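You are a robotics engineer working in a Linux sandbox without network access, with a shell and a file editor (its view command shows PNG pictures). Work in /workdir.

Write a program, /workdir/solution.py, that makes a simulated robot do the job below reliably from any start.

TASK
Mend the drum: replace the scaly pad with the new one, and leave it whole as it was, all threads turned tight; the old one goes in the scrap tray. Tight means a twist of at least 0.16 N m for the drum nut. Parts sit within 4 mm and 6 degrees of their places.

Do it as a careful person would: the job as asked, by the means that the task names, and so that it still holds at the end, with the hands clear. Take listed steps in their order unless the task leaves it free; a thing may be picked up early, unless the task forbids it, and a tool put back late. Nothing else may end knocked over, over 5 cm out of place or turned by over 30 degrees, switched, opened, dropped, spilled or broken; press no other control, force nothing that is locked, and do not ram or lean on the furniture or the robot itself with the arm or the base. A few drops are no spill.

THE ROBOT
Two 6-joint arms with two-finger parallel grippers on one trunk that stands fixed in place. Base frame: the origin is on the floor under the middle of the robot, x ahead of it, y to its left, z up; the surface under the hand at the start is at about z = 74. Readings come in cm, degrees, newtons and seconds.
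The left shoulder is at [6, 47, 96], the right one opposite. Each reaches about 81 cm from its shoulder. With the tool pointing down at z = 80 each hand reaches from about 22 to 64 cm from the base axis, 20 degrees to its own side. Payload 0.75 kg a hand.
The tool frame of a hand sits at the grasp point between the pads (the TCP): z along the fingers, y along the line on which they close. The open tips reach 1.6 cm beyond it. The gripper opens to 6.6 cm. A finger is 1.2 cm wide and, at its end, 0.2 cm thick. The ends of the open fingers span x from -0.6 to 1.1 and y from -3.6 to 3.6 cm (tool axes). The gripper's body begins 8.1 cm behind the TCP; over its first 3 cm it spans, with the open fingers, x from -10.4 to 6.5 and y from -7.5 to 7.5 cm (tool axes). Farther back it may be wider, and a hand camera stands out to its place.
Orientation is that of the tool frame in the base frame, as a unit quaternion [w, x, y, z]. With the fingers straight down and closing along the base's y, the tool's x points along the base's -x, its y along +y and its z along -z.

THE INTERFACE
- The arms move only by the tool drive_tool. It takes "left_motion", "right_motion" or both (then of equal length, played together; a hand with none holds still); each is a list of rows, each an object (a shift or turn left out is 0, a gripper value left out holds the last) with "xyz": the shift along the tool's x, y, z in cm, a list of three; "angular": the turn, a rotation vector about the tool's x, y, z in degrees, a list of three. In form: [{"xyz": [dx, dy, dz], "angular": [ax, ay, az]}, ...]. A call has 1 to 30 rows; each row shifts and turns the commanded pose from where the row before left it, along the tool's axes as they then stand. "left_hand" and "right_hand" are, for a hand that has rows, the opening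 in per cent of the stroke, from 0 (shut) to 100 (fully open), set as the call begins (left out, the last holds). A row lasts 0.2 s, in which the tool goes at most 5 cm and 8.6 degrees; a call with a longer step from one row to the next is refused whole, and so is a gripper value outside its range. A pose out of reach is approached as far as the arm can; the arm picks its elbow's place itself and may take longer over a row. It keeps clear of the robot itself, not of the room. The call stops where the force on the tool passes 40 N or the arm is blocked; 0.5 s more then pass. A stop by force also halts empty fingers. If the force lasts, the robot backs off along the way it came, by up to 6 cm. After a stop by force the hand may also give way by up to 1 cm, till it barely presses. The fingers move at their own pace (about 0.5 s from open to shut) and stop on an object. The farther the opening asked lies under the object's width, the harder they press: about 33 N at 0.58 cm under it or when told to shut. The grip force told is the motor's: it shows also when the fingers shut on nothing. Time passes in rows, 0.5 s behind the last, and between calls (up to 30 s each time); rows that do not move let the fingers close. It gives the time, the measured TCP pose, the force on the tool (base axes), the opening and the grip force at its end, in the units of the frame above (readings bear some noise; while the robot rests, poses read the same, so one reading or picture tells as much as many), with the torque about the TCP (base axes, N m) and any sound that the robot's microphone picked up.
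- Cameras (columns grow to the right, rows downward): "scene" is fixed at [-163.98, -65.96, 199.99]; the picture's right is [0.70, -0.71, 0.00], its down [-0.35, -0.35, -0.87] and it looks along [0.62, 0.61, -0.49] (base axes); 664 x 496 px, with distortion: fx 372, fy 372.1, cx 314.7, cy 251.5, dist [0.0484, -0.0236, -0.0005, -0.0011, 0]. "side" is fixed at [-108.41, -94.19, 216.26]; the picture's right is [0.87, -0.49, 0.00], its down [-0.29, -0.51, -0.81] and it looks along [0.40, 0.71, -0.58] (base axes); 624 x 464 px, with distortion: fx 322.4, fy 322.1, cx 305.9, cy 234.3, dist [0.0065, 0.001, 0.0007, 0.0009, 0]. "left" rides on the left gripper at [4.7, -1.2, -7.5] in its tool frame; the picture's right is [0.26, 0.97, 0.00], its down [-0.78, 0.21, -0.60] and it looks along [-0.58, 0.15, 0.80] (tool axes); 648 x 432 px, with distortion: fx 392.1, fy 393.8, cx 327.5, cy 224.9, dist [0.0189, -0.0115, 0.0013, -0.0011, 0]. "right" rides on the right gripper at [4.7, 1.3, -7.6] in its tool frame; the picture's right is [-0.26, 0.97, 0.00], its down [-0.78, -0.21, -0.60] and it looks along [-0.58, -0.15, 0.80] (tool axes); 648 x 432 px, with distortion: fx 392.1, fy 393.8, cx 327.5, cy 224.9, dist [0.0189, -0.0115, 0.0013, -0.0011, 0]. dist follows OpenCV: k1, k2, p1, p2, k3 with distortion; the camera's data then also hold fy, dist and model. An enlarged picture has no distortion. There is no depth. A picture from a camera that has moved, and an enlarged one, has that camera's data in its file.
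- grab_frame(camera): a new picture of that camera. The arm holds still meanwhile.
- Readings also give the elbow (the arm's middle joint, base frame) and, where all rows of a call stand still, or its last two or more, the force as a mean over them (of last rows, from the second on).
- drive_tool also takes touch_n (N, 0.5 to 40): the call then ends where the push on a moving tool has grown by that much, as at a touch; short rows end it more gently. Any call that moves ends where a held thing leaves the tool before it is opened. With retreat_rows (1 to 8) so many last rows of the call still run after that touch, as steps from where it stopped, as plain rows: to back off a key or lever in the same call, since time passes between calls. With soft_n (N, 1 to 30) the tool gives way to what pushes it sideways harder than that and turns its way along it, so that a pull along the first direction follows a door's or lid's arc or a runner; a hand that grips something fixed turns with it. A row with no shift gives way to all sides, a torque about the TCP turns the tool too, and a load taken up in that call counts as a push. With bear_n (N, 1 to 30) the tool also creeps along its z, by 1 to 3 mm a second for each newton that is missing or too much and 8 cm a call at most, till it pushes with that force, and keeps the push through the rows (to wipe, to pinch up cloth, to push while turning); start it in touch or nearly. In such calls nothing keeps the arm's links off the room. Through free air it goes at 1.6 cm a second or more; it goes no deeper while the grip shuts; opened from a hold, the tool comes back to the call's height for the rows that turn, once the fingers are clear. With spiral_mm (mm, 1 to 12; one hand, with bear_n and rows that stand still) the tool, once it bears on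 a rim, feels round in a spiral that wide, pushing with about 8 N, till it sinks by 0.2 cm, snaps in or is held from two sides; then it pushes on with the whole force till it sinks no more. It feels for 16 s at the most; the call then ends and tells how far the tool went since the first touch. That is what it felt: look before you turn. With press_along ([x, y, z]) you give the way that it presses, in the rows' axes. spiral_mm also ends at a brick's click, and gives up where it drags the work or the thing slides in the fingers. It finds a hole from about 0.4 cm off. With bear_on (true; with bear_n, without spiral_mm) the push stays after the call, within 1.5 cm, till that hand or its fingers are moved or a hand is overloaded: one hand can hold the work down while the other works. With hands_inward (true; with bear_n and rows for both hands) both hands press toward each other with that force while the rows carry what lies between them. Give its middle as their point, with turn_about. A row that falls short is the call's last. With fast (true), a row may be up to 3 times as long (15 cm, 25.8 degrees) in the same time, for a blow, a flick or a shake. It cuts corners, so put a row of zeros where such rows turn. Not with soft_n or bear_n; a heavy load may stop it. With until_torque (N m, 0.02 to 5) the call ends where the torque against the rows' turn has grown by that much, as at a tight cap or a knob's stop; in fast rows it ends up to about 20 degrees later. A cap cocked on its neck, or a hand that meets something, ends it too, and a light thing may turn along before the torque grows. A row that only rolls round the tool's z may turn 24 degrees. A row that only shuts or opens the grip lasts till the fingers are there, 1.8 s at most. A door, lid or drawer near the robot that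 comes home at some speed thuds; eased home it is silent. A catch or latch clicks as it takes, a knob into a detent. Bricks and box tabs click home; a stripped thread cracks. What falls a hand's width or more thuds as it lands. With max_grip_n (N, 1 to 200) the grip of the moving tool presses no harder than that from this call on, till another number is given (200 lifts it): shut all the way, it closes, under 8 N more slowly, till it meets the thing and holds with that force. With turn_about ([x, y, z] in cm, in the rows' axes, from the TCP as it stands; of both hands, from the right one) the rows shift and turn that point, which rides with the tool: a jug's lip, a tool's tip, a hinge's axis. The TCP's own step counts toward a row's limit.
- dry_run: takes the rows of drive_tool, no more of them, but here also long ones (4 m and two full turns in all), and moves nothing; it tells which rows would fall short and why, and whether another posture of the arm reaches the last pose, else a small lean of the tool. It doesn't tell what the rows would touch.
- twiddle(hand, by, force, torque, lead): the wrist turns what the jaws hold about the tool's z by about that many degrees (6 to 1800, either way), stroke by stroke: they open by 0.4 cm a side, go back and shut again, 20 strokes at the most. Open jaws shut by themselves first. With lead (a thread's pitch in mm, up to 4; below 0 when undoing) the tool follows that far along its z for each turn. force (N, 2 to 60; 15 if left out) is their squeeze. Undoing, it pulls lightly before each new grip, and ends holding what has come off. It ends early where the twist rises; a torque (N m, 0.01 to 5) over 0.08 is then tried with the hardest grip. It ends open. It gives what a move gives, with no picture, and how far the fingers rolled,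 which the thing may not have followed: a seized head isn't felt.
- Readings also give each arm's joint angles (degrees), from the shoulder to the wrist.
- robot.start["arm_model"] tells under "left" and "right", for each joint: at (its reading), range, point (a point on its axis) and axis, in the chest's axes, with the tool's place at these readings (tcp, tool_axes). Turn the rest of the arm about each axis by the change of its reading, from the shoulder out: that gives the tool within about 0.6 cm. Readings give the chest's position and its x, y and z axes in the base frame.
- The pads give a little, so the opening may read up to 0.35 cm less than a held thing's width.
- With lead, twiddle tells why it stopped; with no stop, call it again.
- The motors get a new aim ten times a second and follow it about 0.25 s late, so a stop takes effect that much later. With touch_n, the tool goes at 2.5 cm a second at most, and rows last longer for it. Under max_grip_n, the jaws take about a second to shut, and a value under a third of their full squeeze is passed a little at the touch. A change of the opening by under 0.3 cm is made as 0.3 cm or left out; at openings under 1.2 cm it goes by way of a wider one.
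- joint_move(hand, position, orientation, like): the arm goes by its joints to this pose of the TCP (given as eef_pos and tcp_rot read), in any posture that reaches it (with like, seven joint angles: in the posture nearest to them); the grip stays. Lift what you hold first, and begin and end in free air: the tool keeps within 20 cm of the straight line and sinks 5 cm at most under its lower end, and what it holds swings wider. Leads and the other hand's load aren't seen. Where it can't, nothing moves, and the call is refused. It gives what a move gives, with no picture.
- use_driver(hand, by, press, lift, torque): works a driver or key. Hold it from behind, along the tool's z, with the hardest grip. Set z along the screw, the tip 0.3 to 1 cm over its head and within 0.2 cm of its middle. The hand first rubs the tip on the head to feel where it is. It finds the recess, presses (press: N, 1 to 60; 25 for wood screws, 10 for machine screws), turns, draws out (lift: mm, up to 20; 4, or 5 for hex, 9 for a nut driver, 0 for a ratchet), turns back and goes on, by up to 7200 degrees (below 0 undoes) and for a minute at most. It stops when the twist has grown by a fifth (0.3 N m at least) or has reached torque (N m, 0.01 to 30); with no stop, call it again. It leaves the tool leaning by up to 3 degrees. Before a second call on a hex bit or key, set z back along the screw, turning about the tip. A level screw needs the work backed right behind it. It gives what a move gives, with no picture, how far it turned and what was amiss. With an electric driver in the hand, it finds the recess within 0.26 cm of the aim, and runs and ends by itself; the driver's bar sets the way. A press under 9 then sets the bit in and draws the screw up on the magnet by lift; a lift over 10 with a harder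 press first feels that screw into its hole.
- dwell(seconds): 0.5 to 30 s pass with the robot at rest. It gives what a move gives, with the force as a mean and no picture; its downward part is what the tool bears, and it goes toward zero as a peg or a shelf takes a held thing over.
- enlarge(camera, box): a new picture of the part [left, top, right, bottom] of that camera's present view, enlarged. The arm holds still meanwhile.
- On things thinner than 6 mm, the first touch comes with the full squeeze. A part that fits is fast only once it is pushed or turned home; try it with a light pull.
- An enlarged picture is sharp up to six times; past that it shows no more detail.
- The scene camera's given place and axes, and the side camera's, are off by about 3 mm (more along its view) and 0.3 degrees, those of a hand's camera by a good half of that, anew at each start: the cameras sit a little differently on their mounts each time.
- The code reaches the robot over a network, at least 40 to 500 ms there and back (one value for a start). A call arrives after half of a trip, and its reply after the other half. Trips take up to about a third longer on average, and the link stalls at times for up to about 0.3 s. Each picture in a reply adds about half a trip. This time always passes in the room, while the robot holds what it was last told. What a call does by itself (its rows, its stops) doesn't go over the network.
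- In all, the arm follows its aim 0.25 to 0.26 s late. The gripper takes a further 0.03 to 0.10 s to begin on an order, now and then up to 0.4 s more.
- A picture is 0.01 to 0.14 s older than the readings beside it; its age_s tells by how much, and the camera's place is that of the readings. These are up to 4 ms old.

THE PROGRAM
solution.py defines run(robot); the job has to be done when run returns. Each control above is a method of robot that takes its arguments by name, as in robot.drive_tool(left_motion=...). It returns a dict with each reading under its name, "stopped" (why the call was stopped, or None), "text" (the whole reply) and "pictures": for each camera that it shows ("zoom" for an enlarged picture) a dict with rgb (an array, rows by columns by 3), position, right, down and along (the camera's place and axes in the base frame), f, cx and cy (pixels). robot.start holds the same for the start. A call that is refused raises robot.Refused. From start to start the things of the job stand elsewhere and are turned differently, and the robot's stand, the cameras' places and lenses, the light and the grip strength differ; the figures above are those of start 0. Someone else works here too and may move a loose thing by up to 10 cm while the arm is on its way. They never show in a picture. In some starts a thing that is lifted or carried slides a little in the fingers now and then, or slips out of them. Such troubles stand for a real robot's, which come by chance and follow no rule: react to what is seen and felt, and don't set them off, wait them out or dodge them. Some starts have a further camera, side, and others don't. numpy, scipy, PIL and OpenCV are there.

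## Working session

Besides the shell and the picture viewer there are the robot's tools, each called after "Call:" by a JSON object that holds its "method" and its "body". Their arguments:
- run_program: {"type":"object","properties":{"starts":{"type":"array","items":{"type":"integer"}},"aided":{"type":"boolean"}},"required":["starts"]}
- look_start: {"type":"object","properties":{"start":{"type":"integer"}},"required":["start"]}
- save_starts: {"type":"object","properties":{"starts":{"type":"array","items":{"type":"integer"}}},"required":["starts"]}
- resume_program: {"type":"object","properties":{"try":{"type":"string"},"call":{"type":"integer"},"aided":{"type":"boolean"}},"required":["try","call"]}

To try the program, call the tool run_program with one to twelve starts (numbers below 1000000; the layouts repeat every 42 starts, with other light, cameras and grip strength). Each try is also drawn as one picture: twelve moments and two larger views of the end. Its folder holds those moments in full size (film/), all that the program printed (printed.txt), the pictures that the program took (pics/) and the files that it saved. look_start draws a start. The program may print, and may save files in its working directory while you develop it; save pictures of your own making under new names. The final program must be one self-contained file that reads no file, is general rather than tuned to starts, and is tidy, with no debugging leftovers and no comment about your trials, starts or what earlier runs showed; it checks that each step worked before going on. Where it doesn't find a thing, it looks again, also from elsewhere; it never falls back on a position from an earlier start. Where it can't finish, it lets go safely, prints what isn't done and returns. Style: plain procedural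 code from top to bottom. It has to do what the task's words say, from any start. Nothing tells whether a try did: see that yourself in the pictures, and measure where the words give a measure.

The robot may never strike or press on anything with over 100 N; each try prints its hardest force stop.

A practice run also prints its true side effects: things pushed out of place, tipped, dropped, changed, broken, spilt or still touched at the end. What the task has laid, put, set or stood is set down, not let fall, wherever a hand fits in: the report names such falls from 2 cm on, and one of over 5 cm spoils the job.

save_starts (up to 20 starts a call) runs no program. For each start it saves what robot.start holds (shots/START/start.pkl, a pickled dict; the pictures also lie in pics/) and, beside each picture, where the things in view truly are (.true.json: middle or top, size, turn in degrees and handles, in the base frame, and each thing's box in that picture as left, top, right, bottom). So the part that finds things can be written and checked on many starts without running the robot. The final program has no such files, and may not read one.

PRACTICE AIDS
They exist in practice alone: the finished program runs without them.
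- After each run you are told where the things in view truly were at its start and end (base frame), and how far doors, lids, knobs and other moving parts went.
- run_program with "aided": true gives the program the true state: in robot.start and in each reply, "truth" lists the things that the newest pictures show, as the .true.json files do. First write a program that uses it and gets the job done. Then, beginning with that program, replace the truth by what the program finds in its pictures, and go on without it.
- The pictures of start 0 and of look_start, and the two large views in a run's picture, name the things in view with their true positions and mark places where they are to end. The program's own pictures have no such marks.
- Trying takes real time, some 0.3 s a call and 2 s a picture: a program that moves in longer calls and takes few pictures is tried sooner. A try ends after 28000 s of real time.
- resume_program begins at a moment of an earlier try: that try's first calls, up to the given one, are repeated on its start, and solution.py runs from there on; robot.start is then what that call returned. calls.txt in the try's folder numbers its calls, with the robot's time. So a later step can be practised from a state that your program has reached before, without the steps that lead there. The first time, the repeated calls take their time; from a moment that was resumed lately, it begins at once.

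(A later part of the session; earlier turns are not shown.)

```bash
cd /workdir && cat src/c_eye.py src/d_calib.py
```

```text
# ---------------------------------------------------------------- pictures

def camera_axes(picture):
    return Rotation.from_matrix(np.stack([picture['right'], picture['down'], picture['along']], 1)).as_matrix()


def project(view, points):
    local = (points - view.eye) @ view.axes
    depth = np.maximum(local[..., 2], .5)
    x, y = local[..., 0] / depth, local[..., 1] / depth
    k1, k2, p1, p2, k3 = view.dist
    r2 = np.minimum(x * x + y * y, 1.5)
    gain = 1 + r2 * (k1 + r2 * (k2 + r2 * k3))
    x, y = x * gain + 2 * p1 * x * y + p2 * (r2 + 2 * x * x), y * gain + p1 * (r2 + 2 * y * y) + 2 * p2 * x * y
    return np.stack([x, y], -1) * view.focal + view.centre


def new_view(picture, eye, axes):
    image = 16 * np.sqrt(picture['rgb'].astype(np.float32))
    slope = np.linalg.norm(cv2.Sobel(cv2.GaussianBlur(image, (0, 0), 1.), cv2.CV_32F, 1, 0) / 8, axis=2)
    covered = np.ones(image.shape[:2], np.uint8)
    covered[3:-3, 3:-3] = 0
    return SimpleNamespace(image=image, grain=max(.5, float(np.median(slope))), covered=covered, eye=eye, axes=axes,
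                           focal=np.array([picture['f'], picture.get('fy', picture['f'])]),
                           centre=np.array([picture['cx'], picture['cy']]), dist=picture.get('dist', np.zeros(5)))


def cover(view, points, margin):
    """Mark the part of the picture that lies behind a convex body."""
    hull = cv2.convexHull(np.clip(project(view, points), -5000, 5000).astype(np.int32))
    cv2.fillConvexPoly(view.covered, hull, 1)
    cv2.polylines(view.covered, [hull], True, 1, 2 * margin)


def finger_edges(arm):
    closed = (STROKE - link.now[arm.name + '_opening']) / 2
    return (FINGERS + np.array([[[0, closed, 0]], [[0, -closed, 0]]])) * [1, -arm.side, 1]


def view_of(arm, picture):
    p, rot = pose(arm)
    view = new_view(picture, p + rot @ arm.eye, rot @ arm.eye_axes)
    view.q, view.tcp, view.rot = joints(arm), p, rot
    for finger in finger_edges(arm):
        ends = [finger[1] + 3.5 * (finger[0] - finger[1]), finger[2] + 2.6 * (finger[3] - finger[2])]
        cover(view, p + np.vstack([finger, ends]) @ rot.T, 4)
    return view


def look(arm):
    return view_of(arm, link.robot.grab_frame(camera=arm.name)['pictures'][arm.name])


def zoom(arm, view, point, radius):
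    """An enlarged view of what lies within radius of a point."""
    half = radius * view.focal[0] / np.linalg.norm(point - view.eye) * np.array([1.5, 1])
    middle = np.clip(project(view, point), half, view.image.shape[1::-1] - half)
    box = np.r_[middle - half, middle + half].astype(int).tolist()
    return view_of(arm, link.robot.enlarge(camera=arm.name, box=box)['pictures']['zoom'])


def sample(image, pixels, mode=cv2.INTER_LINEAR):
    pixels = pixels.astype(np.float32)
    return cv2.remap(image, pixels[..., 0], pixels[..., 1], mode, borderMode=cv2.BORDER_REPLICATE)


def find_edges(view, points, tangents, window):
    """Look for an edge across each model point. Gives how far off it is (pixels), how clear it is,
    and how that distance changes as the point moves."""
    pixels = project(view, points)
    along = project(view, points + .01 * tangents) - pixels
    along /= np.linalg.norm(along, axis=1)[:, None] + 1e-12
    normal = along[:, ::-1] * [1, -1]
    rate = np.stack([((project(view, points + .01 * e) - pixels) * normal).sum(1) * 100 for e in np.eye(3)], 1)
    steps = np.arange(-window - 2, window + 2.01, .5)
    lines = pixels[:, None] + steps[None, :, None] * normal[:, None]
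    profile = sum(sample(view.image, lines + shift * along[:, None]) for shift in (-1.5, 0, 1.5)) / 3
    slope = 2 * np.linalg.norm(gaussian_filter1d(profile, 1.6, axis=1, order=1), axis=2)
    peak = np.zeros(slope.shape, bool)
    peak[:, 3:-3] = (slope[:, 3:-3] >= slope[:, 2:-4]) & (slope[:, 3:-3] > slope[:, 4:-2])
    peak &= sample(view.covered, lines, cv2.INTER_NEAREST) == 0
    score = peak * np.minimum(slope, 12 * view.grain + .2 * slope) * np.exp(-.5 * (steps / (.7 * window)) ** 2)
    row, best = np.arange(len(points)), np.clip(score.argmax(1), 1, len(steps) - 2)
    before, top, after = slope[row, best - 1], slope[row, best], slope[row, best + 1]
    distance = steps[best] + .25 * np.clip((before - after) / np.minimum(before - 2 * top + after, -1e-6), -1, 1)
    return distance, peak[row, best] * top / view.grain, rate


def robust_step(rates, distances, weights, scale, stiffness, pull):
    """Least-squares step in which outliers count for little; stiffness draws it toward pull."""
    x = np.zeros(rates.shape[1])
    for spread in (2 * scale, 1.5 * scale, scale, scale, scale, scale):
        w = weights / (1 + ((rates @ x - distances) / spread) ** 2) / max(scale, 1) ** 2
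        x = np.linalg.solve(rates.T @ (w[:, None] * rates) + stiffness, rates.T @ (w * distances) + stiffness @ pull)
    return x


def calibrate_camera(arm, picture):
    """Find the camera's place on the hand from the edges of the open fingers. False if they aren't found."""
    arm.eye_axes = read_pose(arm)[1].T @ camera_axes(picture)
    mount = MOUNT * [1, -arm.side, 1]
    view = new_view(picture, mount, arm.eye_axes)
    points, tangents = [], []
    for finger in finger_edges(arm):
        for a, b, count, end in zip(finger[:-1], finger[1:], (12, 6, 12), (.12, .2, .12)):
            points += [a + t * (b - a) for t in np.linspace(end, 1 - end, count)]
            tangents += [b - a] * count
    best = -1
    for seed in np.vstack([np.zeros(3), .35 * np.eye(3), -.35 * np.eye(3)]):
        view.eye = mount + seed
        for window in (20, 16, 10, 5, 3):
            distance, clear, rate = find_edges(view, np.array(points), np.array(tangents), window)
            view.eye = view.eye + robust_step(-rate, distance, 1. * (clear > 3), window / 5, 2 * np.eye(3), mount - view.eye)
        support = np.mean((np.abs(distance) < 1) & (clear > 3))
        if support > best:
            best, arm.eye = support, view.eye
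        if best > .9:
            break
    return best > .65


def find_fingers(arm):
    """Calibrate the hand's camera, against further backgrounds if the fingers don't stand out."""
    p, rot = pose(arm)
    for swing in (20, -20, 40, -40, 0):
        if calibrate_camera(arm, link.robot.grab_frame(camera=arm.name)['pictures'][arm.name]):
            return
        reach(arm, p, turn(swing * UP) @ rot, opening=STROKE)
    raise Trouble('the fingers of the %s hand are not seen' % arm.name)


# ---------------------------------------------------------------- finding round parts

def circle(x, y, radius, z, count):
    angles = np.linspace(0, 2 * np.pi, count, endpoint=False)
    outward = np.stack([np.cos(angles), np.sin(angles), np.zeros(count)], 1)
    return radius * outward + [x, y, z], outward


def hidden(points, eye, solids):
    """Which of the points lie behind or inside one of the cylinders."""
    ray = eye - points
    a, b = (ray[:, :2] ** 2).sum(1), (points[:, :2] * ray[:, :2]).sum(1)
    result = np.zeros(len(points), bool)
    for radius, low, high in solids:
        square = b * b - a * ((points[:, :2] ** 2).sum(1) - (radius - .03) ** 2)
        root = np.sqrt(np.maximum(square, 0))
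        t0, t1 = (low + .02 - points[:, 2]) / ray[:, 2], (high - .02 - points[:, 2]) / ray[:, 2]
        enter = np.maximum(np.maximum((-b - root) / a, np.minimum(t0, t1)), 0)
        leave = np.minimum(np.minimum((-b + root) / a, np.maximum(t0, t1)), 1)
        result |= (square > 0) & (enter < leave)
    return result


def outline(shape, eye, focal):
    """Points and tangents along the edges of a shape that can be seen from eye."""
    per_cm = .18 * focal / np.linalg.norm(eye - [0, 0, shape.solids[0][2]])
    points, tangents = [], []
    rims = [(ring, 0) for ring in shape.rings]
    for radius, low, high in shape.solids:
        if (0, 0, radius, high) not in shape.rings:
            rims.append(((0, 0, radius, high), -1 if eye[2] > high else 1))
        rims.append(((0, 0, radius, low), 1 if eye[2] > low else -1))
        count = int((high - low) * per_cm * np.hypot(*eye[:2]) / np.linalg.norm(eye - [0, 0, high]))
        if count > 1 and np.hypot(*eye[:2]) > 1.3 * radius:
            for side in (-1, 1):
                angle = np.degrees(np.arctan2(eye[1], eye[0]) + side * np.arccos(radius / np.hypot(*eye[:2])))
                points.append(radius * heading(angle) + np.linspace(low, high, count + 2)[1:-1, None] * UP)
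                tangents.append(np.tile(UP, (count, 1)))
    for ring, half in rims:
        rim, outward = circle(*ring, int(np.clip(2 * np.pi * ring[2] * per_cm, 12, 130)))
        keep = half * ((eye - rim) * outward).sum(1) >= 0
        points.append(rim[keep])
        tangents.append(np.cross(UP, outward[keep]))
    points, tangents = np.vstack(points), np.vstack(tangents)
    keep = ~hidden(points, eye, shape.solids + getattr(shape, 'screens', []))
    return points[keep], tangents[keep]


def measure(view, shape, p, rot, window):
    points, tangents = outline(shape, np.linalg.solve(rot, view.eye - p), view.focal[0])
    points, tangents = points @ rot.T, tangents @ rot.T
    keep = sample(view.covered, project(view, p + points)[None], cv2.INTER_NEAREST)[0] == 0
    if not keep.any():
        return np.zeros(0), np.zeros(0), np.zeros((0, 6)), len(keep)
    distance, clear, rate = find_edges(view, p + points[keep], tangents[keep], window)
    return distance, clear, np.hstack([rate, np.radians(np.cross(points[keep], rate))]), len(keep)


def fit(views, shape, p, rot=UPRIGHT, play=ON_TABLE, windows=(8, 5, 3, 2)):
    """Draw a shape onto the edges in the views. play tells how far it may be off along, and turned
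    about, the camera's level direction of sight, its side and the vertical. The result holds the
    shape's foot and axes, the share of its outline that is in view, and the share of that on edges."""
    side = np.cross(UP, views[0].rot[:, 1])
    frame = np.kron(np.eye(2), turn([0, 0, np.degrees(np.arctan2(side[1], side[0]))]))
    stiffness = frame @ np.diag(.6 / np.array(play) ** 2) @ frame.T
    total = np.zeros(6)
    for window in tuple(windows) + (None,):
        distance, clear, rate, count = zip(*[measure(view, shape, p, rot, window or 4) for view in views])
        distance, clear, rate = np.concatenate(distance), np.concatenate(clear), np.vstack(rate)
        if window:
            x = robust_step(rate, distance, np.clip((clear - 2) / 3, 0, 1), window / 4, stiffness, -total)
            p, rot, total = p + x[:3], turn(x[3:]) @ rot, total + x
    on_edge = (np.abs(distance) < 1) & (clear > 3)
    return SimpleNamespace(p=p, rot=rot, seen=len(distance) / sum(count), support=on_edge.sum() / max(len(distance), 20),
                           merit=2 * on_edge.sum() - len(distance))


def fit_wheel(view, shape, foot, play, windows):
    """Fit the wheel by its rim, turn it till its holes match those in the picture, then fit the whole shape."""
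    level = play if play is UNKNOWN else play[:3] + (.05, .05, 10)
    rim = fit([view], SimpleNamespace(solids=shape.solids[:1], rings=[]), foot, UPRIGHT, level, windows)
    holes = SimpleNamespace(solids=shape.solids[:1], rings=HOLES, screens=shape.solids + getattr(shape, 'screens', []))
    scores = []
    for angle in range(0, 60, 3):
        distance, clear = measure(view, holes, rim.p, rim.rot @ turn([0, 0, angle]), 4)[:2]
        scores.append((np.clip(clear - 2, 0, 6) * np.exp(-distance ** 2 / 8)).sum())
    found = fit([view], holes, rim.p, rim.rot @ turn([0, 0, 3 * np.argmax(scores)]), level, (6, 4))
    return fit([view], shape, found.p, found.rot, play, (4, 3, 2, 2))


def plan(view, centre, half, cell):
    """The picture as a map of the level plane through centre: places, colours and what isn't covered."""
    steps = np.arange(-half, half + cell / 2, cell)
    places = centre + np.stack(np.meshgrid(steps, steps, [0], indexing='xy'), -1)[:, :, 0]
    pixels = project(view, places)
    blur = .4 * cell * view.focal[0] / np.linalg.norm(centre - view.eye)
    return (places, sample(cv2.GaussianBlur(view.image, (0, 0), max(blur, .5)), pixels),
            sample(view.covered, pixels, cv2.INTER_NEAREST) == 0)


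def tint(colours):
    return 2 * np.log((colours[..., [0, 2]] + 4) / (colours[..., 1:2] + 4))


def spot(view, part, foot, radius):
    """The likeliest places of a part's foot within radius of foot, by its round face and its colour."""
    size, height = part.face
    cell = size / 10
    places, colours, free = plan(view, foot + height * UP, radius + 1.4 * size, cell)
    gx, gy = cv2.Sobel(colours, cv2.CV_32F, 1, 0) / 8, cv2.Sobel(colours, cv2.CV_32F, 0, 1) / 8
    inner = cv2.erode(free.astype(np.float32), np.ones((3, 3)))
    weight = inner / ((gx * gx + gy * gy).sum(2) + (4 * view.grain) ** 2)
    x, y = np.meshgrid(np.arange(-13., 14), np.arange(-13., 14))
    ring = np.exp(-.5 * (np.hypot(x, y) - 10) ** 2) / (x * x + y * y + 1e-9)

    def gather(image, kernel):
        return cv2.filter2D(image.astype(np.float32), -1, kernel, borderType=cv2.BORDER_CONSTANT)

    whole = ring * (x * x + y * y)
    edge = gather((gx * gx - gy * gy).sum(2) * weight, ring * (x * x - y * y))
    edge += gather(2 * (gx * gy).sum(2) * weight, ring * 2 * x * y)
    edge /= .7 * gather(inner, whole) + .3 * whole.sum()
    disc = 1. * (np.hypot(x, y) < 9.3) * (np.hypot(x, y) >= 10 * part.bore / size)
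    alike = np.exp(-.5 * ((tint(colours) - part.tint) ** 2).sum(2) / .22 ** 2)
    score = edge * gather(alike * free, disc) / (.7 * gather(free, disc) + .3 * disc.sum())
    score *= np.linalg.norm(places[..., :2] - foot[:2], axis=2) <= radius
    peaks = (score == cv2.dilate(score, np.ones((7, 7)))) & (score > max(.03, .5 * score.max()))
    return (places[peaks] - height * UP)[np.argsort(-score[peaks])[:3]]


def locate(view, part, foot, radius, play=ON_TABLE, shape=None):
    """Find an upright part whose foot is within radius of the given place, or give None."""
    shape = shape or part
    pixels = part.face[0] * view.focal[0] / np.linalg.norm(foot + part.face[1] * UP - view.eye)
    windows = [w for w in (20, 14, 9, 6, 4) if w < max(pixels / 6, 5)]
    best = None
    for rise in (0, -.6, .6):
        for place in spot(view, part, foot + rise * max(play[2], .6) * UP, radius):
            if part is WHEEL:
                found = fit_wheel(view, shape, place, play, windows)
            else:
                found = fit([view], shape, place, UPRIGHT, play, windows + [3, 2])
            if found.seen > .3 and found.support > (best.support if best else FAIR):
                best = found
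        if best and best.support > GOOD:
            break
    return best


def refit(view, shape, p, rot, play, shifts):
    """Fit a shape where it is expected, and if that is poor, also from each of the shifted places."""
    best = fit([view], shape, p, rot, play, (6, 4, 3, 2))
    if best.support < GOOD:
        for shift in shifts:
            found = fit([view], shape, p + shift, rot, play, (5, 3, 2))
            if found.seen > .3 and found.support > best.support + .02:
                best = found
    return best if best.support > FAIR else None


def has_colour(view, part, foot):
    """Whether the picture shows a part's colour where that part would be if it stood at foot."""
    size, height = part.face
    face = foot + circle(0, 0, .6 * size + .4 * part.bore, height / 2, 24)[0]
    return np.mean(np.linalg.norm(tint(sample(view.image, project(view, face)[None])) - part.tint, axis=2) < .42) > .7


def stack(seated, loose):
    """The wheel, the axle and the seated parts as one shape. Loose parts only hide what lies behind them."""
    shape = SimpleNamespace(solids=list(WHEEL.solids), rings=list(WHEEL.rings), screens=[])
    for part in seated:
        rise = part.seat - WHEEL.seat
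        shape.solids += [(radius, low + rise, high + rise) for radius, low, high in part.solids]
        shape.rings += [(x, y, radius, z + rise) for x, y, radius, z in part.rings[:1]]
    for part in loose:
        rise = part.seat - WHEEL.seat
        shape.screens.append((part.face[0] + .2, rise, rise + part.face[1] + (NUT_RUN if part is NUT else .2)))
    if BUSH not in seated:
        shape.solids.append((.3, PIN_TOP - 1.6 - WHEEL.seat, PIN_TOP - .1 - WHEEL.seat))
    return shape

# ---------------------------------------------------------------- calibration

def note_sighting(arm, view, wheel):
    arm.sightings.append((view.q, view.rot.T @ (wheel.p - view.tcp), view.rot.T @ wheel.rot[:, 2]))


def sighted(arm, sighting, offset):
    """The wheel's foot and axis by one sighting, if the joints read wrong by offset."""
    q, foot, axis = sighting
    p, rot, _ = forward(arm, q + offset)
    return p + rot @ foot, rot @ axis


def fit_offsets(arms):
    """Find the errors of the joint readings that make all sightings show one upright wheel."""
    def misses(x):
        result = [x[2:] / 1.8]
        for arm, offset in zip(arms, x[2:].reshape(-1, 6)):
            for sighting in arm.sightings:
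                foot, axis = sighted(arm, sighting, offset)
                result += [(foot - [x[0], x[1], WHEEL.seat]) / .1, axis[:2] / .006]
        return np.concatenate(result)

    first = sighted(arms[0], arms[0].sightings[0], arms[0].offset)[0]
    x = least_squares(misses, np.r_[first[:2], np.zeros(6 * len(arms))], loss='soft_l1', f_scale=2).x
    for arm, offset in zip(arms, x[2:].reshape(-1, 6)):
        arm.offset = offset
        arm.drum = sighted(arm, arm.sightings[-1], offset)[0]
    return misses(x)


def view_from(arm, target, pitch, distance, swing=0):
    """Look at target from that distance, with the fingers raised by at least pitch."""
    ray = arm.eye_axes @ [0, -.2, .98]
    for pitch in range(pitch, 65, 3):
        rot = pointing(bearing(arm, target) + swing, pitch)
        p = target - rot @ (distance * ray + arm.eye)
        if stretch(arm, p, rot) < 57.5:
            break
    try:
        go_over(arm, p, rot, opening=STROKE)
    except OutOfReach:
        pass
    return look(arm)


def find_drum(arms, arm):
    """Search the table for the drum's wheel, and calibrate the arm on a first view of it."""
    gazes = [other.drum for other in arms if other.drum is not None]
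    gazes += [np.array([x, y, WHEEL.seat]) for x, y in ((41, 0), (41, -15), (41, 15), (30, 0), (54, 0))]
    for gaze in gazes:
        view = view_from(arm, gaze, 0, 36)
        wheel = locate(view, WHEEL, gaze, 16, UNKNOWN, stack(ORDER[1:], []))
        if wheel and wheel.seen > .6:
            note_sighting(arm, view, wheel)
            fit_offsets([other for other in arms if other.sightings])
            return
    raise Trouble('the drum was not found')


def calibrate(arms, arm):
    rest_of_stack = stack(ORDER[1:], [])
    arm.sightings, arm.offset = [], np.zeros(6)
    find_drum(arms, arm)
    for pitch, distance, swing in ((24, 25, 0), (5, 27, -30 * arm.side), (5, 27, 30 * arm.side), (0, 24, 0)):
        view = view_from(arm, arm.drum + 1.2 * UP, pitch, distance, swing)
        wheel = locate(view, WHEEL, arm.drum, 4, UNKNOWN, rest_of_stack)
        if wheel:
            note_sighting(arm, view, wheel)
            fit_offsets([other for other in arms if other.sightings])
    if len(arm.sightings) < 3:
        raise Trouble('the %s arm could not be calibrated' % arm.name)
```

```bash
cd /workdir && cat src/e_survey.py src/f_parts.py
```

```text
# ---------------------------------------------------------------- the surroundings

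def bare_table(views, centre):
    """A map round centre: its places, and how far from each the smooth, bare table top goes on."""
    bare, rough = False, False
    for view in views:
        places, colours, free = plan(view, centre, 24, .5)
        free = cv2.erode(free.astype(np.uint8), np.ones((3, 3)), borderValue=0) > 0
        shades, tints = np.log(colours + 4), tint(colours)
        slope = np.hypot(cv2.Sobel(shades, cv2.CV_32F, 1, 0), cv2.Sobel(shades, cv2.CV_32F, 0, 1)).max(2) / 8
        near = free & (np.linalg.norm(places - centre, axis=2) < 11) & (np.linalg.norm(tints - TABLE_TINT, axis=2) < .4)
        usual = np.median(tints[near], axis=0) if near.any() else TABLE_TINT
        bare = bare | free & (np.linalg.norm(tints - usual, axis=2) < .08)
        rough = rough | free & (slope > .014)
    return places, .5 * cv2.distanceTransform(cv2.medianBlur(np.uint8(bare & ~rough), 3), cv2.DIST_L2, 5)


def choose_places(arm, parts, margin=3.5):
    """Give each part a free place on the table beside the board, with that margin if there is so much.
    Where none is seen, the parts keep the places they have."""
    centre = at_height(arm.drum + [0, 52 * arm.side, 0], TABLE)
    views = []
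    for swing in (-12, 12, 0, -25, 25):
        target = at_height(arm.shoulder + 36 * heading(bearing(arm, centre) + swing), TABLE)
        views.append(view_from(arm, target, -10, 40))
        places, room = bare_table(views, centre)
        away = np.linalg.norm((places - arm.shoulder)[..., :2], axis=2)
        room *= (places[..., 0] > 31) & (away > 28) & (away < 50) & (np.linalg.norm((places - PAD.place)[..., :2], axis=2) > 18)
        for other in ORDER:
            if other not in parts:
                taken = other.home if other.home is not None and off_axle(arm, other.place) < 4 else other.place
                room = np.minimum(room, np.linalg.norm(places - taken, axis=2) - other.face[0] - 1)
        chosen = []
        for part in sorted(parts, key=lambda part: -part.face[0]):
            size = part.face[0]
            score = np.minimum(room - size, margin) - .04 * np.abs(away - 31 - 2 * size)
            best = np.unravel_index(score.argmax(), score.shape)
            if room[best] > size + 2:
                chosen.append((part, places[best]))
            room = np.minimum(room, np.linalg.norm(places - places[best], axis=2) - size - 1)
        if len(views) > 1 and len(chosen) == len(parts):
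            for part, place in chosen:
                part.home = place
            return
    if any(part.home is None for part in parts):
        raise Trouble('there is no free place on the table for the parts')


def seek(arm, part, foot, radius, shape=None, play=ON_TABLE):
    """Find an upright part near a place, looking from further sides if need be. None if it isn't there."""
    distance = 20 + 2.6 * part.face[0]
    for x, y in ((0, 0), (0, 1), (0, -1), (1, 0), (-1, 0), (1, 1), (1, -1)):
        target = foot + part.face[1] * UP + .6 * radius * np.array([x, y, 0])
        found = locate(view_from(arm, target, 0, distance), part, foot, radius, play, shape)
        if found and found.seen > .55:
            return found


def search(arm, part, *where, **how):
    found = seek(arm, part, *where, **how)
    if not found:
        raise Trouble('the %s was not found' % part.name)
    return found


def find_tray(arm):
    """The middle of the scrap tray's floor."""
    for x, y in ((0, 26), (0, 33), (0, 19), (7, 26), (-7, 26)):
        centre = at_height(arm.drum + [x, y * arm.side, 0], BOARD + 2.2)
        places, colours, free = plan(view_from(arm, centre, -5, 42), centre, 26, .4)
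        red = np.uint8(free & (np.linalg.norm(tint(colours) - TRAY_TINT, axis=2) < .42))
        count, labels, stats, _ = cv2.connectedComponentsWithStats(cv2.morphologyEx(red, cv2.MORPH_OPEN, np.ones((3, 3))))
        if count > 1:
            patch = places[labels == 1 + stats[1:, cv2.CC_STAT_AREA].argmax()]
            middle, size, _ = cv2.minAreaRect(patch[:, :2].astype(np.float32))
            if 16.5 < min(size) and max(size) < 22:
                return at_height(middle, BOARD + .4)
    raise Trouble('the scrap tray was not found')


# ---------------------------------------------------------------- handling the wheel and the small parts

def on_axle(arm, z):
    """The point of the drum's axis at the height z, by this arm's last sight of the drum."""
    return arm.drum + (z - WHEEL.seat) * UP


def off_axle(arm, point):
    return np.linalg.norm((point - arm.drum)[:2])


def working(arm, place, swing=0):
    return pointing(bearing(arm, place) + swing, PITCH)


def note_drum(arm, wheel):
    """Take the axle's place, at the height of its thread, from a close sight of the wheel."""
    arm.drum = wheel.p + 5.5 * (wheel.rot[:, 2] - UP)


def see_on_axle(arm, part):
    """Measure the drum from close above. Gives the wheel if the part is on the axle, else None."""
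    shape = stack([], ORDER[1:ORDER.index(part) + 1])
    for attempt in range(3):
        go_over(arm, on_axle(arm, PIN_TOP + 5 + 3 * attempt), working(arm, arm.drum), opening=STROKE)
        view = look(arm)
        wheel = locate(view, WHEEL, arm.drum, 2.5, ON_DRUM, shape)
        if wheel and abs(wheel.p[2] - WHEEL.seat) < 1:
            note_drum(arm, wheel)
            foot = on_axle(arm, part.seat + NUT_RUN / 2 * (part is NUT))
            return wheel if part is WHEEL or has_colour(view, part, foot) else None
    if part is not WHEEL:
        raise Trouble('the drum could not be measured')


def hover(arm, part, foot, rot):
    """Stand with the open fingers just over a part."""
    p = foot + (part.pinch + 1.5) * UP - rot @ PINCH
    reach(arm, p, rot, 1.5, opening=part.width + 2)
    settle(arm, p, rot, .2, .5, 3)


def close_on(arm, part, foot, axes=UPRIGHT):
    p, rot = pose(arm)
    if abs(grip(arm, 0) - part.width) > .35:
        raise Trouble('the fingers did not close on the %s as they should' % part.name)
    arm.holds = SimpleNamespace(part=part, p=rot.T @ (foot - p) * [1, 0, 1], rot=rot.T @ axes, least=part.width - .6)


def pinch(arm, part, foot, axes, rot):
    """Come down on a part from just over it and grip it."""
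    settle(arm, foot + part.pinch * UP - rot @ PINCH, rot, .08, .12, 8)
    close_on(arm, part, foot, axes)


def see_held(arm, view):
    """Measure how the part sits in the fingers, and mark what it hides in the view."""
    held = arm.holds
    shifts = [view.rot @ [x, 0, z] for x in (-.3, 0, .3) for z in (-.3, 0, .3, .6)]
    found = refit(view, held.part, view.tcp + view.rot @ held.p, view.rot @ held.rot, IN_HAND, shifts)
    if found:
        held.p, held.rot = view.rot.T @ (found.p - view.tcp), view.rot.T @ found.rot
    rims = [circle(0, 0, radius, z, 24)[0] for radius, low, high in held.part.solids for z in (low, high)]
    cover(view, view.tcp + (held.p + np.vstack(rims) @ held.rot.T) @ view.rot.T, 5)


def carrying(arm, foot):
    """The tool's pose at which the held part stands upright with its foot at the given place."""
    rot = working(arm, foot)
    rot = turn(np.degrees(np.cross(rot @ arm.holds.rot[:, 2], UP))) @ rot
    return foot - rot @ arm.holds.p, rot


def slide(arm, p, rot):
    """Go straight up or down in short steps, as along the axle. False if something is in the way."""
    start = pose(arm)[0][2]
    for z in np.linspace(start, p[2], int(np.ceil(abs(p[2] - start) / 1.4)) + 1)[1:]:
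        travel(arm, at_height(p, z), rot, .7)
        settle(arm, at_height(p, z), rot, .15, .5, 2)
        if abs(load(arm)) > 2.5 * TOUCH:
            return False
    return True


def go_up(arm, height):
    p, rot = pose(arm)
    reach(arm, p + height * UP, rot, 1.)


def open_on(arm, gap):
    """Open the fingers by so much."""
    part = arm.holds.part
    part.place, arm.holds = held_foot(arm), None
    grip(arm, part.width + gap)


def let_go(arm):
    ease(arm)
    open_on(arm, 2)
    go_up(arm, 4)


def see_wheel_below(arm):
    """With a part in the hand, measure that part and the wheel under it."""
    view, part = look(arm), arm.holds.part
    see_held(arm, view)
    return part is not WHEEL and locate(view, WHEEL, arm.drum, 1.5, ON_DRUM, stack([], ORDER[1:ORDER.index(part)]))


def lift_off(arm):
    """Draw the held part up off the axle."""
    part = arm.holds.part
    foot = at_height(arm.drum, PIN_TOP - part.mouth + .8)
    p, rot = pose(arm)
    if part is NUT:
        slide(arm, p + 1.2 * UP, rot)
        wheel = see_wheel_below(arm)
        if wheel and wheel.p[2] > arm.drum[2] + .55:
            slide(arm, p, rot)
            raise Trouble('the nut is still on its thread')
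    if not slide(arm, at_height(p, (foot - rot @ arm.holds.p)[2]), rot):
        raise Trouble('the %s sticks on the axle' % part.name)
    reach(arm, *carrying(arm, at_height(foot, PIN_TOP + 3.5)))
    see_held(arm, look(arm))


def set_down(arm):
    """Stand the held part on its place on the table."""
    part = arm.holds.part
    go_over(arm, *carrying(arm, part.home + 4 * UP))
    see_held(arm, look(arm))
    reach(arm, *carrying(arm, part.home + 1.2 * UP), 1.)
    if dive(arm, 2.5):
        raise Trouble('the %s did not meet the table' % part.name)
    let_go(arm)


def clearance(arm, p, rot):
    """How far the hand at this pose stays off the drum, the pads and the robot's own stand."""
    points = p + HAND @ rot.T
    bodies = [(arm.drum, 7, WHEEL.seat), (arm.drum, 1.5, PIN_TOP)]
    bodies += [(pad.place, pad.face[0], pad.place[2] + pad.face[1]) for pad in (PAD, OLD_PAD)]
    gaps = [np.maximum(np.linalg.norm((points - centre)[:, :2], axis=1) - radius, points[:, 2] - top)
            for centre, radius, top in bodies]
    return np.min(gaps + [np.maximum(points[:, 0] - STAND[0], points[:, 2] - STAND[1])])


def handy(arm, part, swing=0):
    """Whether there is room to pick a standing part up in the usual way."""
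    return off_axle(arm, part.place) > 12 and clearance(arm, part.place + 2 * UP, working(arm, part.place, swing)) > 1


def clear_way(arm, part):
    """Tool axes that keep the open fingers off the parts next to this one."""
    def room(swing):
        side = (part.width / 2 + 1.5) * heading(bearing(arm, part.place) + swing + 90)
        return handy(arm, part, swing), min(1.5, *[np.linalg.norm(part.place + way * side - other.place) - other.face[0]
                                                   for other in ORDER if other is not part for way in (-1, 1)])

    return working(arm, part.place, max((0, 30, -30, 60, -60, 90), key=room))


def pick_up(arm, part):
    """Find a part that is off the drum, stand it up on a free place if need be, and lift it."""
    for _ in range(10):
        if part.fallen or not handy(arm, part):
            found = hunt(arm, part)
            part.place = found.p
            part.fallen = found.rot[2, 2] < .8 or not handy(arm, part)
            if part.fallen:
                rescue(arm, part, found)
                continue
        view = view_from(arm, part.place + part.face[1] * UP, PITCH, 13 + part.face[0])
        found = locate(view, part, part.place, 3)
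        if not found or np.linalg.norm(found.p - part.place) > 1.2:
            part.place, part.fallen = found.p if found else part.place, not found
            continue
        part.place = found.p
        rot = clear_way(arm, part)
        hover(arm, part, found.p, rot)
        if refit(look(arm), part, found.p, found.rot, ON_TABLE, []):
            pinch(arm, part, found.p, found.rot, rot)
            reach(arm, *carrying(arm, part.place + 4 * UP), 1.)
            see_held(arm, look(arm))
            return
    raise Trouble('the %s could not be picked up' % part.name)


def thread_on(arm):
    """Get the hole of the held part over the axle's tip."""
    part = arm.holds.part
    for number, shift in enumerate(ROUND_ABOUT):
        if number % 5 == 0:
            go_over(arm, *carrying(arm, on_axle(arm, PIN_TOP + 3.5)))
            wheel = see_wheel_below(arm)
            if wheel:
                note_drum(arm, wheel)
            reach(arm, *carrying(arm, on_axle(arm, PIN_TOP - part.mouth + 1.)), 1.)
        aim = on_axle(arm, PIN_TOP - part.mouth + .4) + part.catch * turn(bearing(arm, arm.drum) * UP) @ shift
        settle(arm, *carrying(arm, aim), .05, .2, 8)
        if dive(arm, held_foot(arm)[2] - aim[2] + 1.):
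            return
        ease(arm, aim[2] - held_foot(arm)[2] + .1)
    raise Trouble('the %s did not go onto the axle' % part.name)


def put_on(arm, height):
    """Thread the held part onto the axle and work it down till its foot rests at that height."""
    thread_on(arm)
    for shift in ROUND_ABOUT[:10]:
        rest_at = on_axle(arm, height) + .15 * shift
        settle(arm, *carrying(arm, at_height(rest_at, held_foot(arm)[2])), .07, .4, 3)
        if held_foot(arm)[2] < rest_at[2] + 1 or slide(arm, *carrying(arm, rest_at + .5 * UP)):
            dive(arm, 1.5)
        if held_foot(arm)[2] < rest_at[2] - .7:
            break
        if held_foot(arm)[2] < rest_at[2] + .45:
            return
        ease(arm, .2)
    raise Trouble('the %s does not come to rest on its seat' % arm.holds.part.name)
```

```bash
cd /workdir && cat src/g_fallen.py src/h_fasten.py
```

```text
# ---------------------------------------------------------------- parts that have fallen

def length(part):
    return part.solids[-1][2]


def blobs(view, part, centre, radius):
    """Places on the level plane through centre where something of the part's size and colour stands out."""
    size = part.face[0]
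    places, colours, free = plan(view, centre, radius + 3 * size, size / 5)
    inner = cv2.GaussianBlur(colours, (0, 0), 3)
    contrast = np.log((inner + 4) / (cv2.medianBlur(np.uint8(colours), 27) + 4.))
    contrast = contrast.min(2) if part is BUSH else np.linalg.norm(contrast - contrast.mean(2, keepdims=True), axis=2)
    score = contrast * np.exp(-.5 * ((tint(inner) - part.tint) ** 2).sum(2) / .3 ** 2)
    score *= free & (np.linalg.norm(places - centre, axis=2) < radius)
    peaks = (score == cv2.dilate(score, np.ones((11, 11)))) & (score > max(.03, .4 * score.max()))
    return places[peaks][np.argsort(-score[peaks])[:3]]


def examine(arm, part, middle, floors):
    """Look at a blob enlarged, from three sides. Gives the part's foot and axes, or None if it isn't that."""
    views = []
    for swing in (0, -35, 35):
        views.append(zoom(arm, view_from(arm, middle, 0, 41, swing), middle, 6))
        seen = blobs(views[-1], part, middle, 2.5)
        if not len(seen):
            return None
        middle = views[-1].blob = seen[0]
    half = length(part) / 2
    ways = [(UPRIGHT, half)] + [(turn([180, 0, 0]), half)] * (part is not COLLAR)
    ways += [(turn([0, 0, yaw]) @ turn([0, 90, 0]), part.face[0]) for yaw in range(0, 360, 30)]
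    best, most = None, 0
    for floor in floors:
        for rot, height in ways:
            fits = []
            for view in views:
                centre = view.eye + (view.blob - view.eye) * (floor + height - view.eye[2]) / (view.blob - view.eye)[2]
                fits.append(fit([view], part, centre - half * rot[:, 2], rot, ON_TABLE, (20, 14, 9, 6, 4, 3, 2)))
                rot = fits[-1].rot
            merit = sum(found.merit for found in fits)
            if merit > most and np.ptp([found.p for found in fits], axis=0).max() < 1.5:
                best, most = fits[0], merit
    return best


def in_reach(arm, place, margin):
    return np.linalg.norm((place - arm.shoulder)[:2]) < 60 + margin and STAND[0] - margin < place[0] < 60 + margin


def hunt(arm, part):
    """Search ever farther round the place where a part was last, and first on the wheel if that was near."""
    if part is WHEEL:
        return search(arm, part, at_height(part.place, TABLE), 13)
    areas = [(arm.drum, 7.5, [WHEEL.seat + WHEEL.face[1]])] if off_axle(arm, part.place) < 12 else []
    areas += [(part.place + 11 * shift, 16, [TABLE, BOARD]) for shift in ROUND_ABOUT[np.r_[0:5, 8:12, 6:8, 12:14]]]
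    tried = []
    for place, radius, floors in areas:
        gaze = at_height(place, floors[0] + 1)
        if not in_reach(arm, gaze, 5):
            continue
        for middle in blobs(view_from(arm, gaze, -10, 40), part, gaze, radius):
            if in_reach(arm, middle, 1) and all(np.linalg.norm(middle - other) > 1 for other in tried):
                tried.append(middle)
                found = examine(arm, part, middle, floors)
                if found:
                    return found
    raise Trouble('the %s was not found' % part.name)


def grasps(arm, point, axis):
    """Ways to take a part that has this axis, those first that tip it farthest toward upright: the
    hand's heading, and its pitch at taking and at leaving."""
    if abs(axis[2]) < .5:
        top = np.degrees(np.arctan2(axis[1], axis[0]))
        raising, lowering, tips = [top], [top + 180], (70, 55)
    else:
        raising = lowering = [bearing(arm, point) + side * swing for swing in (90, 60, 120, 30, 0, 150) for side in (1, -1)]
        tips = [88] if axis[2] < 0 else []
    ways = []
    for tip in tips:
        ways += [(yaw, 46 - tip, 46) for yaw in raising] + [(yaw, tip - 42, -42) for yaw in lowering]
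    return ways + [(yaw, pitch, pitch) for pitch in (0, 25, -20, 40) for yaw in raising + lowering]


def rescue_route(arm, part, point, axis):
    """The hand's poses down to a part that is to be gripped at point, and down to its free place."""
    start = pose(arm)
    above = part.home + 11 * UP, pointing(bearing(arm, part.home), 0)
    height = part.pinch if axis[2] > .5 else part.face[0]
    for yaw, first, last in grasps(arm, point, axis):
        take = pointing(yaw, first)
        p, back = point - take @ PINCH, -take[:, 2]
        to_part = [start, (at_height(p + 7 * back, start[0][2]), take), (p + 7 * back, take), (p + 2.5 * back, take), (p, take)]
        if min(clearance(arm, *step) for step in to_part) < 1:
            continue
        for side in (90, -90):
            leave = pointing(bearing(arm, part.home) + side, last)
            to_home = [above, (above[0], leave), (part.home + (height + 1.5) * UP - leave @ PINCH, leave)]
            if can_go(arm, to_part + to_part[::-1] + to_home) and clearance(arm, *to_home[-1]) > 1:
                return to_part, to_home
    raise Trouble('the %s lies where it cannot be gripped' % part.name)


def rescue(arm, part, found):
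    """Bring a part that lies askew or in a tight spot to a free place, and tip it toward upright on the way."""
    height = part.pinch if found.rot[2, 2] > .5 else length(part) / 2 - .15 * (found.rot[2, 2] < -.5)
    point = found.p + height * found.rot[:, 2]
    choose_places(arm, [part], 8)
    crowded = min(np.linalg.norm((point - other)[:2]) for other in (arm.drum, PAD.place, OLD_PAD.place)) < 20
    above = at_height(point, PIN_TOP + 4 if crowded else TABLE + 13)
    for pitch in range(0, 61, 5):
        rot = pointing(bearing(arm, point), pitch)
        if stretch(arm, above, rot) < 56:
            break
    go_over(arm, above, rot, opening=part.width + 2)
    to_part, to_home = rescue_route(arm, part, point, found.rot[:, 2])
    for p, rot in to_part[1:-1]:
        reach(arm, p, rot, 1.5)
    found = refit(look(arm), part, found.p, found.rot, ON_TABLE, .5 * ROUND_ABOUT[1:14])
    if found:
        settle(arm, found.p + height * found.rot[:, 2] - rot @ PINCH, rot, .1, .12, 8)
        close_on(arm, part, found.p)
    for p, rot in to_part[2::-1]:
        reach(arm, p, rot, 1.5)
    if found:
        go_over(arm, *to_home[0])
        for p, rot in to_home[1:]:
            reach(arm, p, rot, 1.5)
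        dive(arm, 3.)
        let_go(arm)
        for p, rot in to_home[1::-1]:
            reach(arm, p, rot, 1.5)


# ---------------------------------------------------------------- bush and nut

def hold_down(arm):
    """Press on the wheel with the shut fingers, from the side."""
    yaw = bearing(arm, arm.drum) + 25 * arm.side
    p, rot = arm.drum + 3.5 * UP - 4.9 * heading(yaw), pointing(yaw, 69)
    go_over(arm, p - 9 * heading(yaw) + 3 * UP, rot, opening=0)
    reach(arm, p, rot, 1.5)
    settle(arm, p, rot, .25, .4, 3)
    if dive(arm, 2., 2 * TOUCH):
        raise Trouble('the second hand missed the wheel')


def withdraw(arm):
    ease(arm, .5)
    p, rot = pose(arm)
    reach(arm, p - 10 * rot[:, 2], rot)
    rest(arm)


def pull_bush(arm):
    """Pull the bush off its pin while the other hand keeps the drum in its nest."""
    foot = on_axle(arm, BUSH.seat)
    try:
        hold_down(arm.mate)
        hover(arm, BUSH, foot, working(arm, foot))
        pinch(arm, BUSH, foot, UPRIGHT, working(arm, foot))
        link.heard = ''
        for _ in range(14):
            heave(arm, .5)
            if 'pop' in link.heard or held_foot(arm)[2] > foot[2] + 1:
                break
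        lift_off(arm)
    finally:
        withdraw(arm.mate)


def press_home(arm):
    """Push the bush down till it snaps in."""
    for _ in range(20):
        if 'snap' in link.heard:
            return
        if load(arm) > 6 * TOUCH:
            break
        heave(arm, -.4)
    raise Trouble('the bush does not snap in')


def roll(arm, angle, lead=0., per_row=24, **options):
    """Turn the hand clockwise about its own axis, and follow a thread of that lead."""
    count = int(abs(angle) / per_row) + 1
    return drive(arm, [{'xyz': [0, 0, lead * angle / 360 / count], 'angular': [0, 0, angle / count]}] * count, **options)


def wound(arm):
    """How far the wrist is turned clockwise."""
    return -arm.side * joints(arm)[5]


def twist(arm):
    """The torque (N m) against a clockwise turn."""
    return -pose(arm)[1][:, 2] @ link.now[arm.name + '_wrist_torque']


def nut_rise(arm):
    """How far the nut stands above its seat, seen at a slant."""
    for swing in (0, 20, -20):
        view = view_from(arm, on_axle(arm, NUT.seat + 1), 15, 17, swing)
        wheel = locate(view, WHEEL, arm.drum, 2, ON_DRUM, stack([], [COLLAR, NUT]))
        if wheel:
            seat = wheel.p + (NUT.seat - WHEEL.seat) * wheel.rot[:, 2]
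            fits = [fit([view], NUT, seat + up * UP, wheel.rot, ON_AXLE, (5, 3, 2)) for up in np.arange(0, 1, .2)]
            nut = max(fits, key=lambda found: found.merit)
            if nut.support > FAIR and has_colour(view, NUT, nut.p):
                return nut.p[2] - seat[2]
    raise Trouble('the nut is not seen on the axle')


def over_nut(arm, up):
    reach(arm, on_axle(arm, NUT.seat + up + 3.6), working(arm, arm.drum), 1.5, opening=NUT.width + 1.6)
    reach(arm, on_axle(arm, NUT.seat + up + 2.), pointing(bearing(arm, arm.drum), 0), 1.)


def grip_nut(arm, up, angle):
    """Grip the nut from straight above, with the wrist wound to the given angle."""
    roll(arm, angle - wound(arm))
    rot = pose(arm)[1]
    rot = turn(np.degrees(np.cross(rot[:, 2], -UP))) @ rot
    settle(arm, on_axle(arm, NUT.seat + up + 1.7), rot, .12, .2, 6)
    close_on(arm, NUT, on_axle(arm, NUT.seat + up))


def leave_nut(arm):
    roll(arm, -wound(arm))
    reach(arm, on_axle(arm, PIN_TOP + 3), working(arm, arm.drum), 1.5)


def unscrew(arm):
    """Turn the nut till it rests on the end of the thread."""
    up = nut_rise(arm)
    for _ in range(3):
        over_nut(arm, up)
        for _ in range(max(2, int(np.ceil((NUT_RUN - up) / THREAD * 360 / 300 + 1.8)))):
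            grip_nut(arm, up, 150)
            roll(arm, -300, THREAD)
            open_on(arm, 1.6)
            up = min(up + THREAD * 300 / 360, NUT_RUN)
        leave_nut(arm)
        up = nut_rise(arm)
        if up > NUT_RUN - .2:
            return
    raise Trouble('the nut does not come up the thread')


def turn_tight(arm, idle):
    """Turn the gripped nut on in small steps while it resists. True once it has taken the twist asked for."""
    firm = 0
    for step in range(12):
        extra = twist(arm) - idle
        firm += extra > TIGHT
        if firm == 3 or firm == 2 and extra > TIGHT + .08 or extra > 2 * TIGHT:
            return True
        if extra < .04 and step > 2 or wound(arm) > 160:
            break
        roll(arm, 3.5, THREAD)
    return firm > 1


def run_down(arm, up):
    """Turn the nut down its thread, stroke by stroke. True once it is tight."""
    free_twists = [.07] * 3
    for _ in range(12):
        grip_nut(arm, up, -150)
        tight = False
        for _ in range(20):
            fast, before, idle = up > 2.5 * THREAD, wound(arm), np.median(free_twists)
            done = roll(arm, min(120 - before, 100 if fast else 15), THREAD, 24 if fast else 15, until_torque=.2)
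            up -= THREAD * (wound(arm) - before) / 360
            if done and twist(arm) < idle + .07:
                free_twists.append(twist(arm))
            else:
                tight = turn_tight(arm, idle)
            if tight or wound(arm) > 112:
                break
        open_on(arm, 1.6)
        if tight:
            return True
    return False


def tighten(arm):
    if not see_on_axle(arm, NUT):
        raise Trouble('the nut is not on the axle')
    up = nut_rise(arm)
    over_nut(arm, up)
    tight = run_down(arm, up)
    leave_nut(arm)
    if not tight:
        raise Trouble('the nut does not get tight')
    if nut_rise(arm) > .3:
        raise Trouble('the nut jams above its seat')
```

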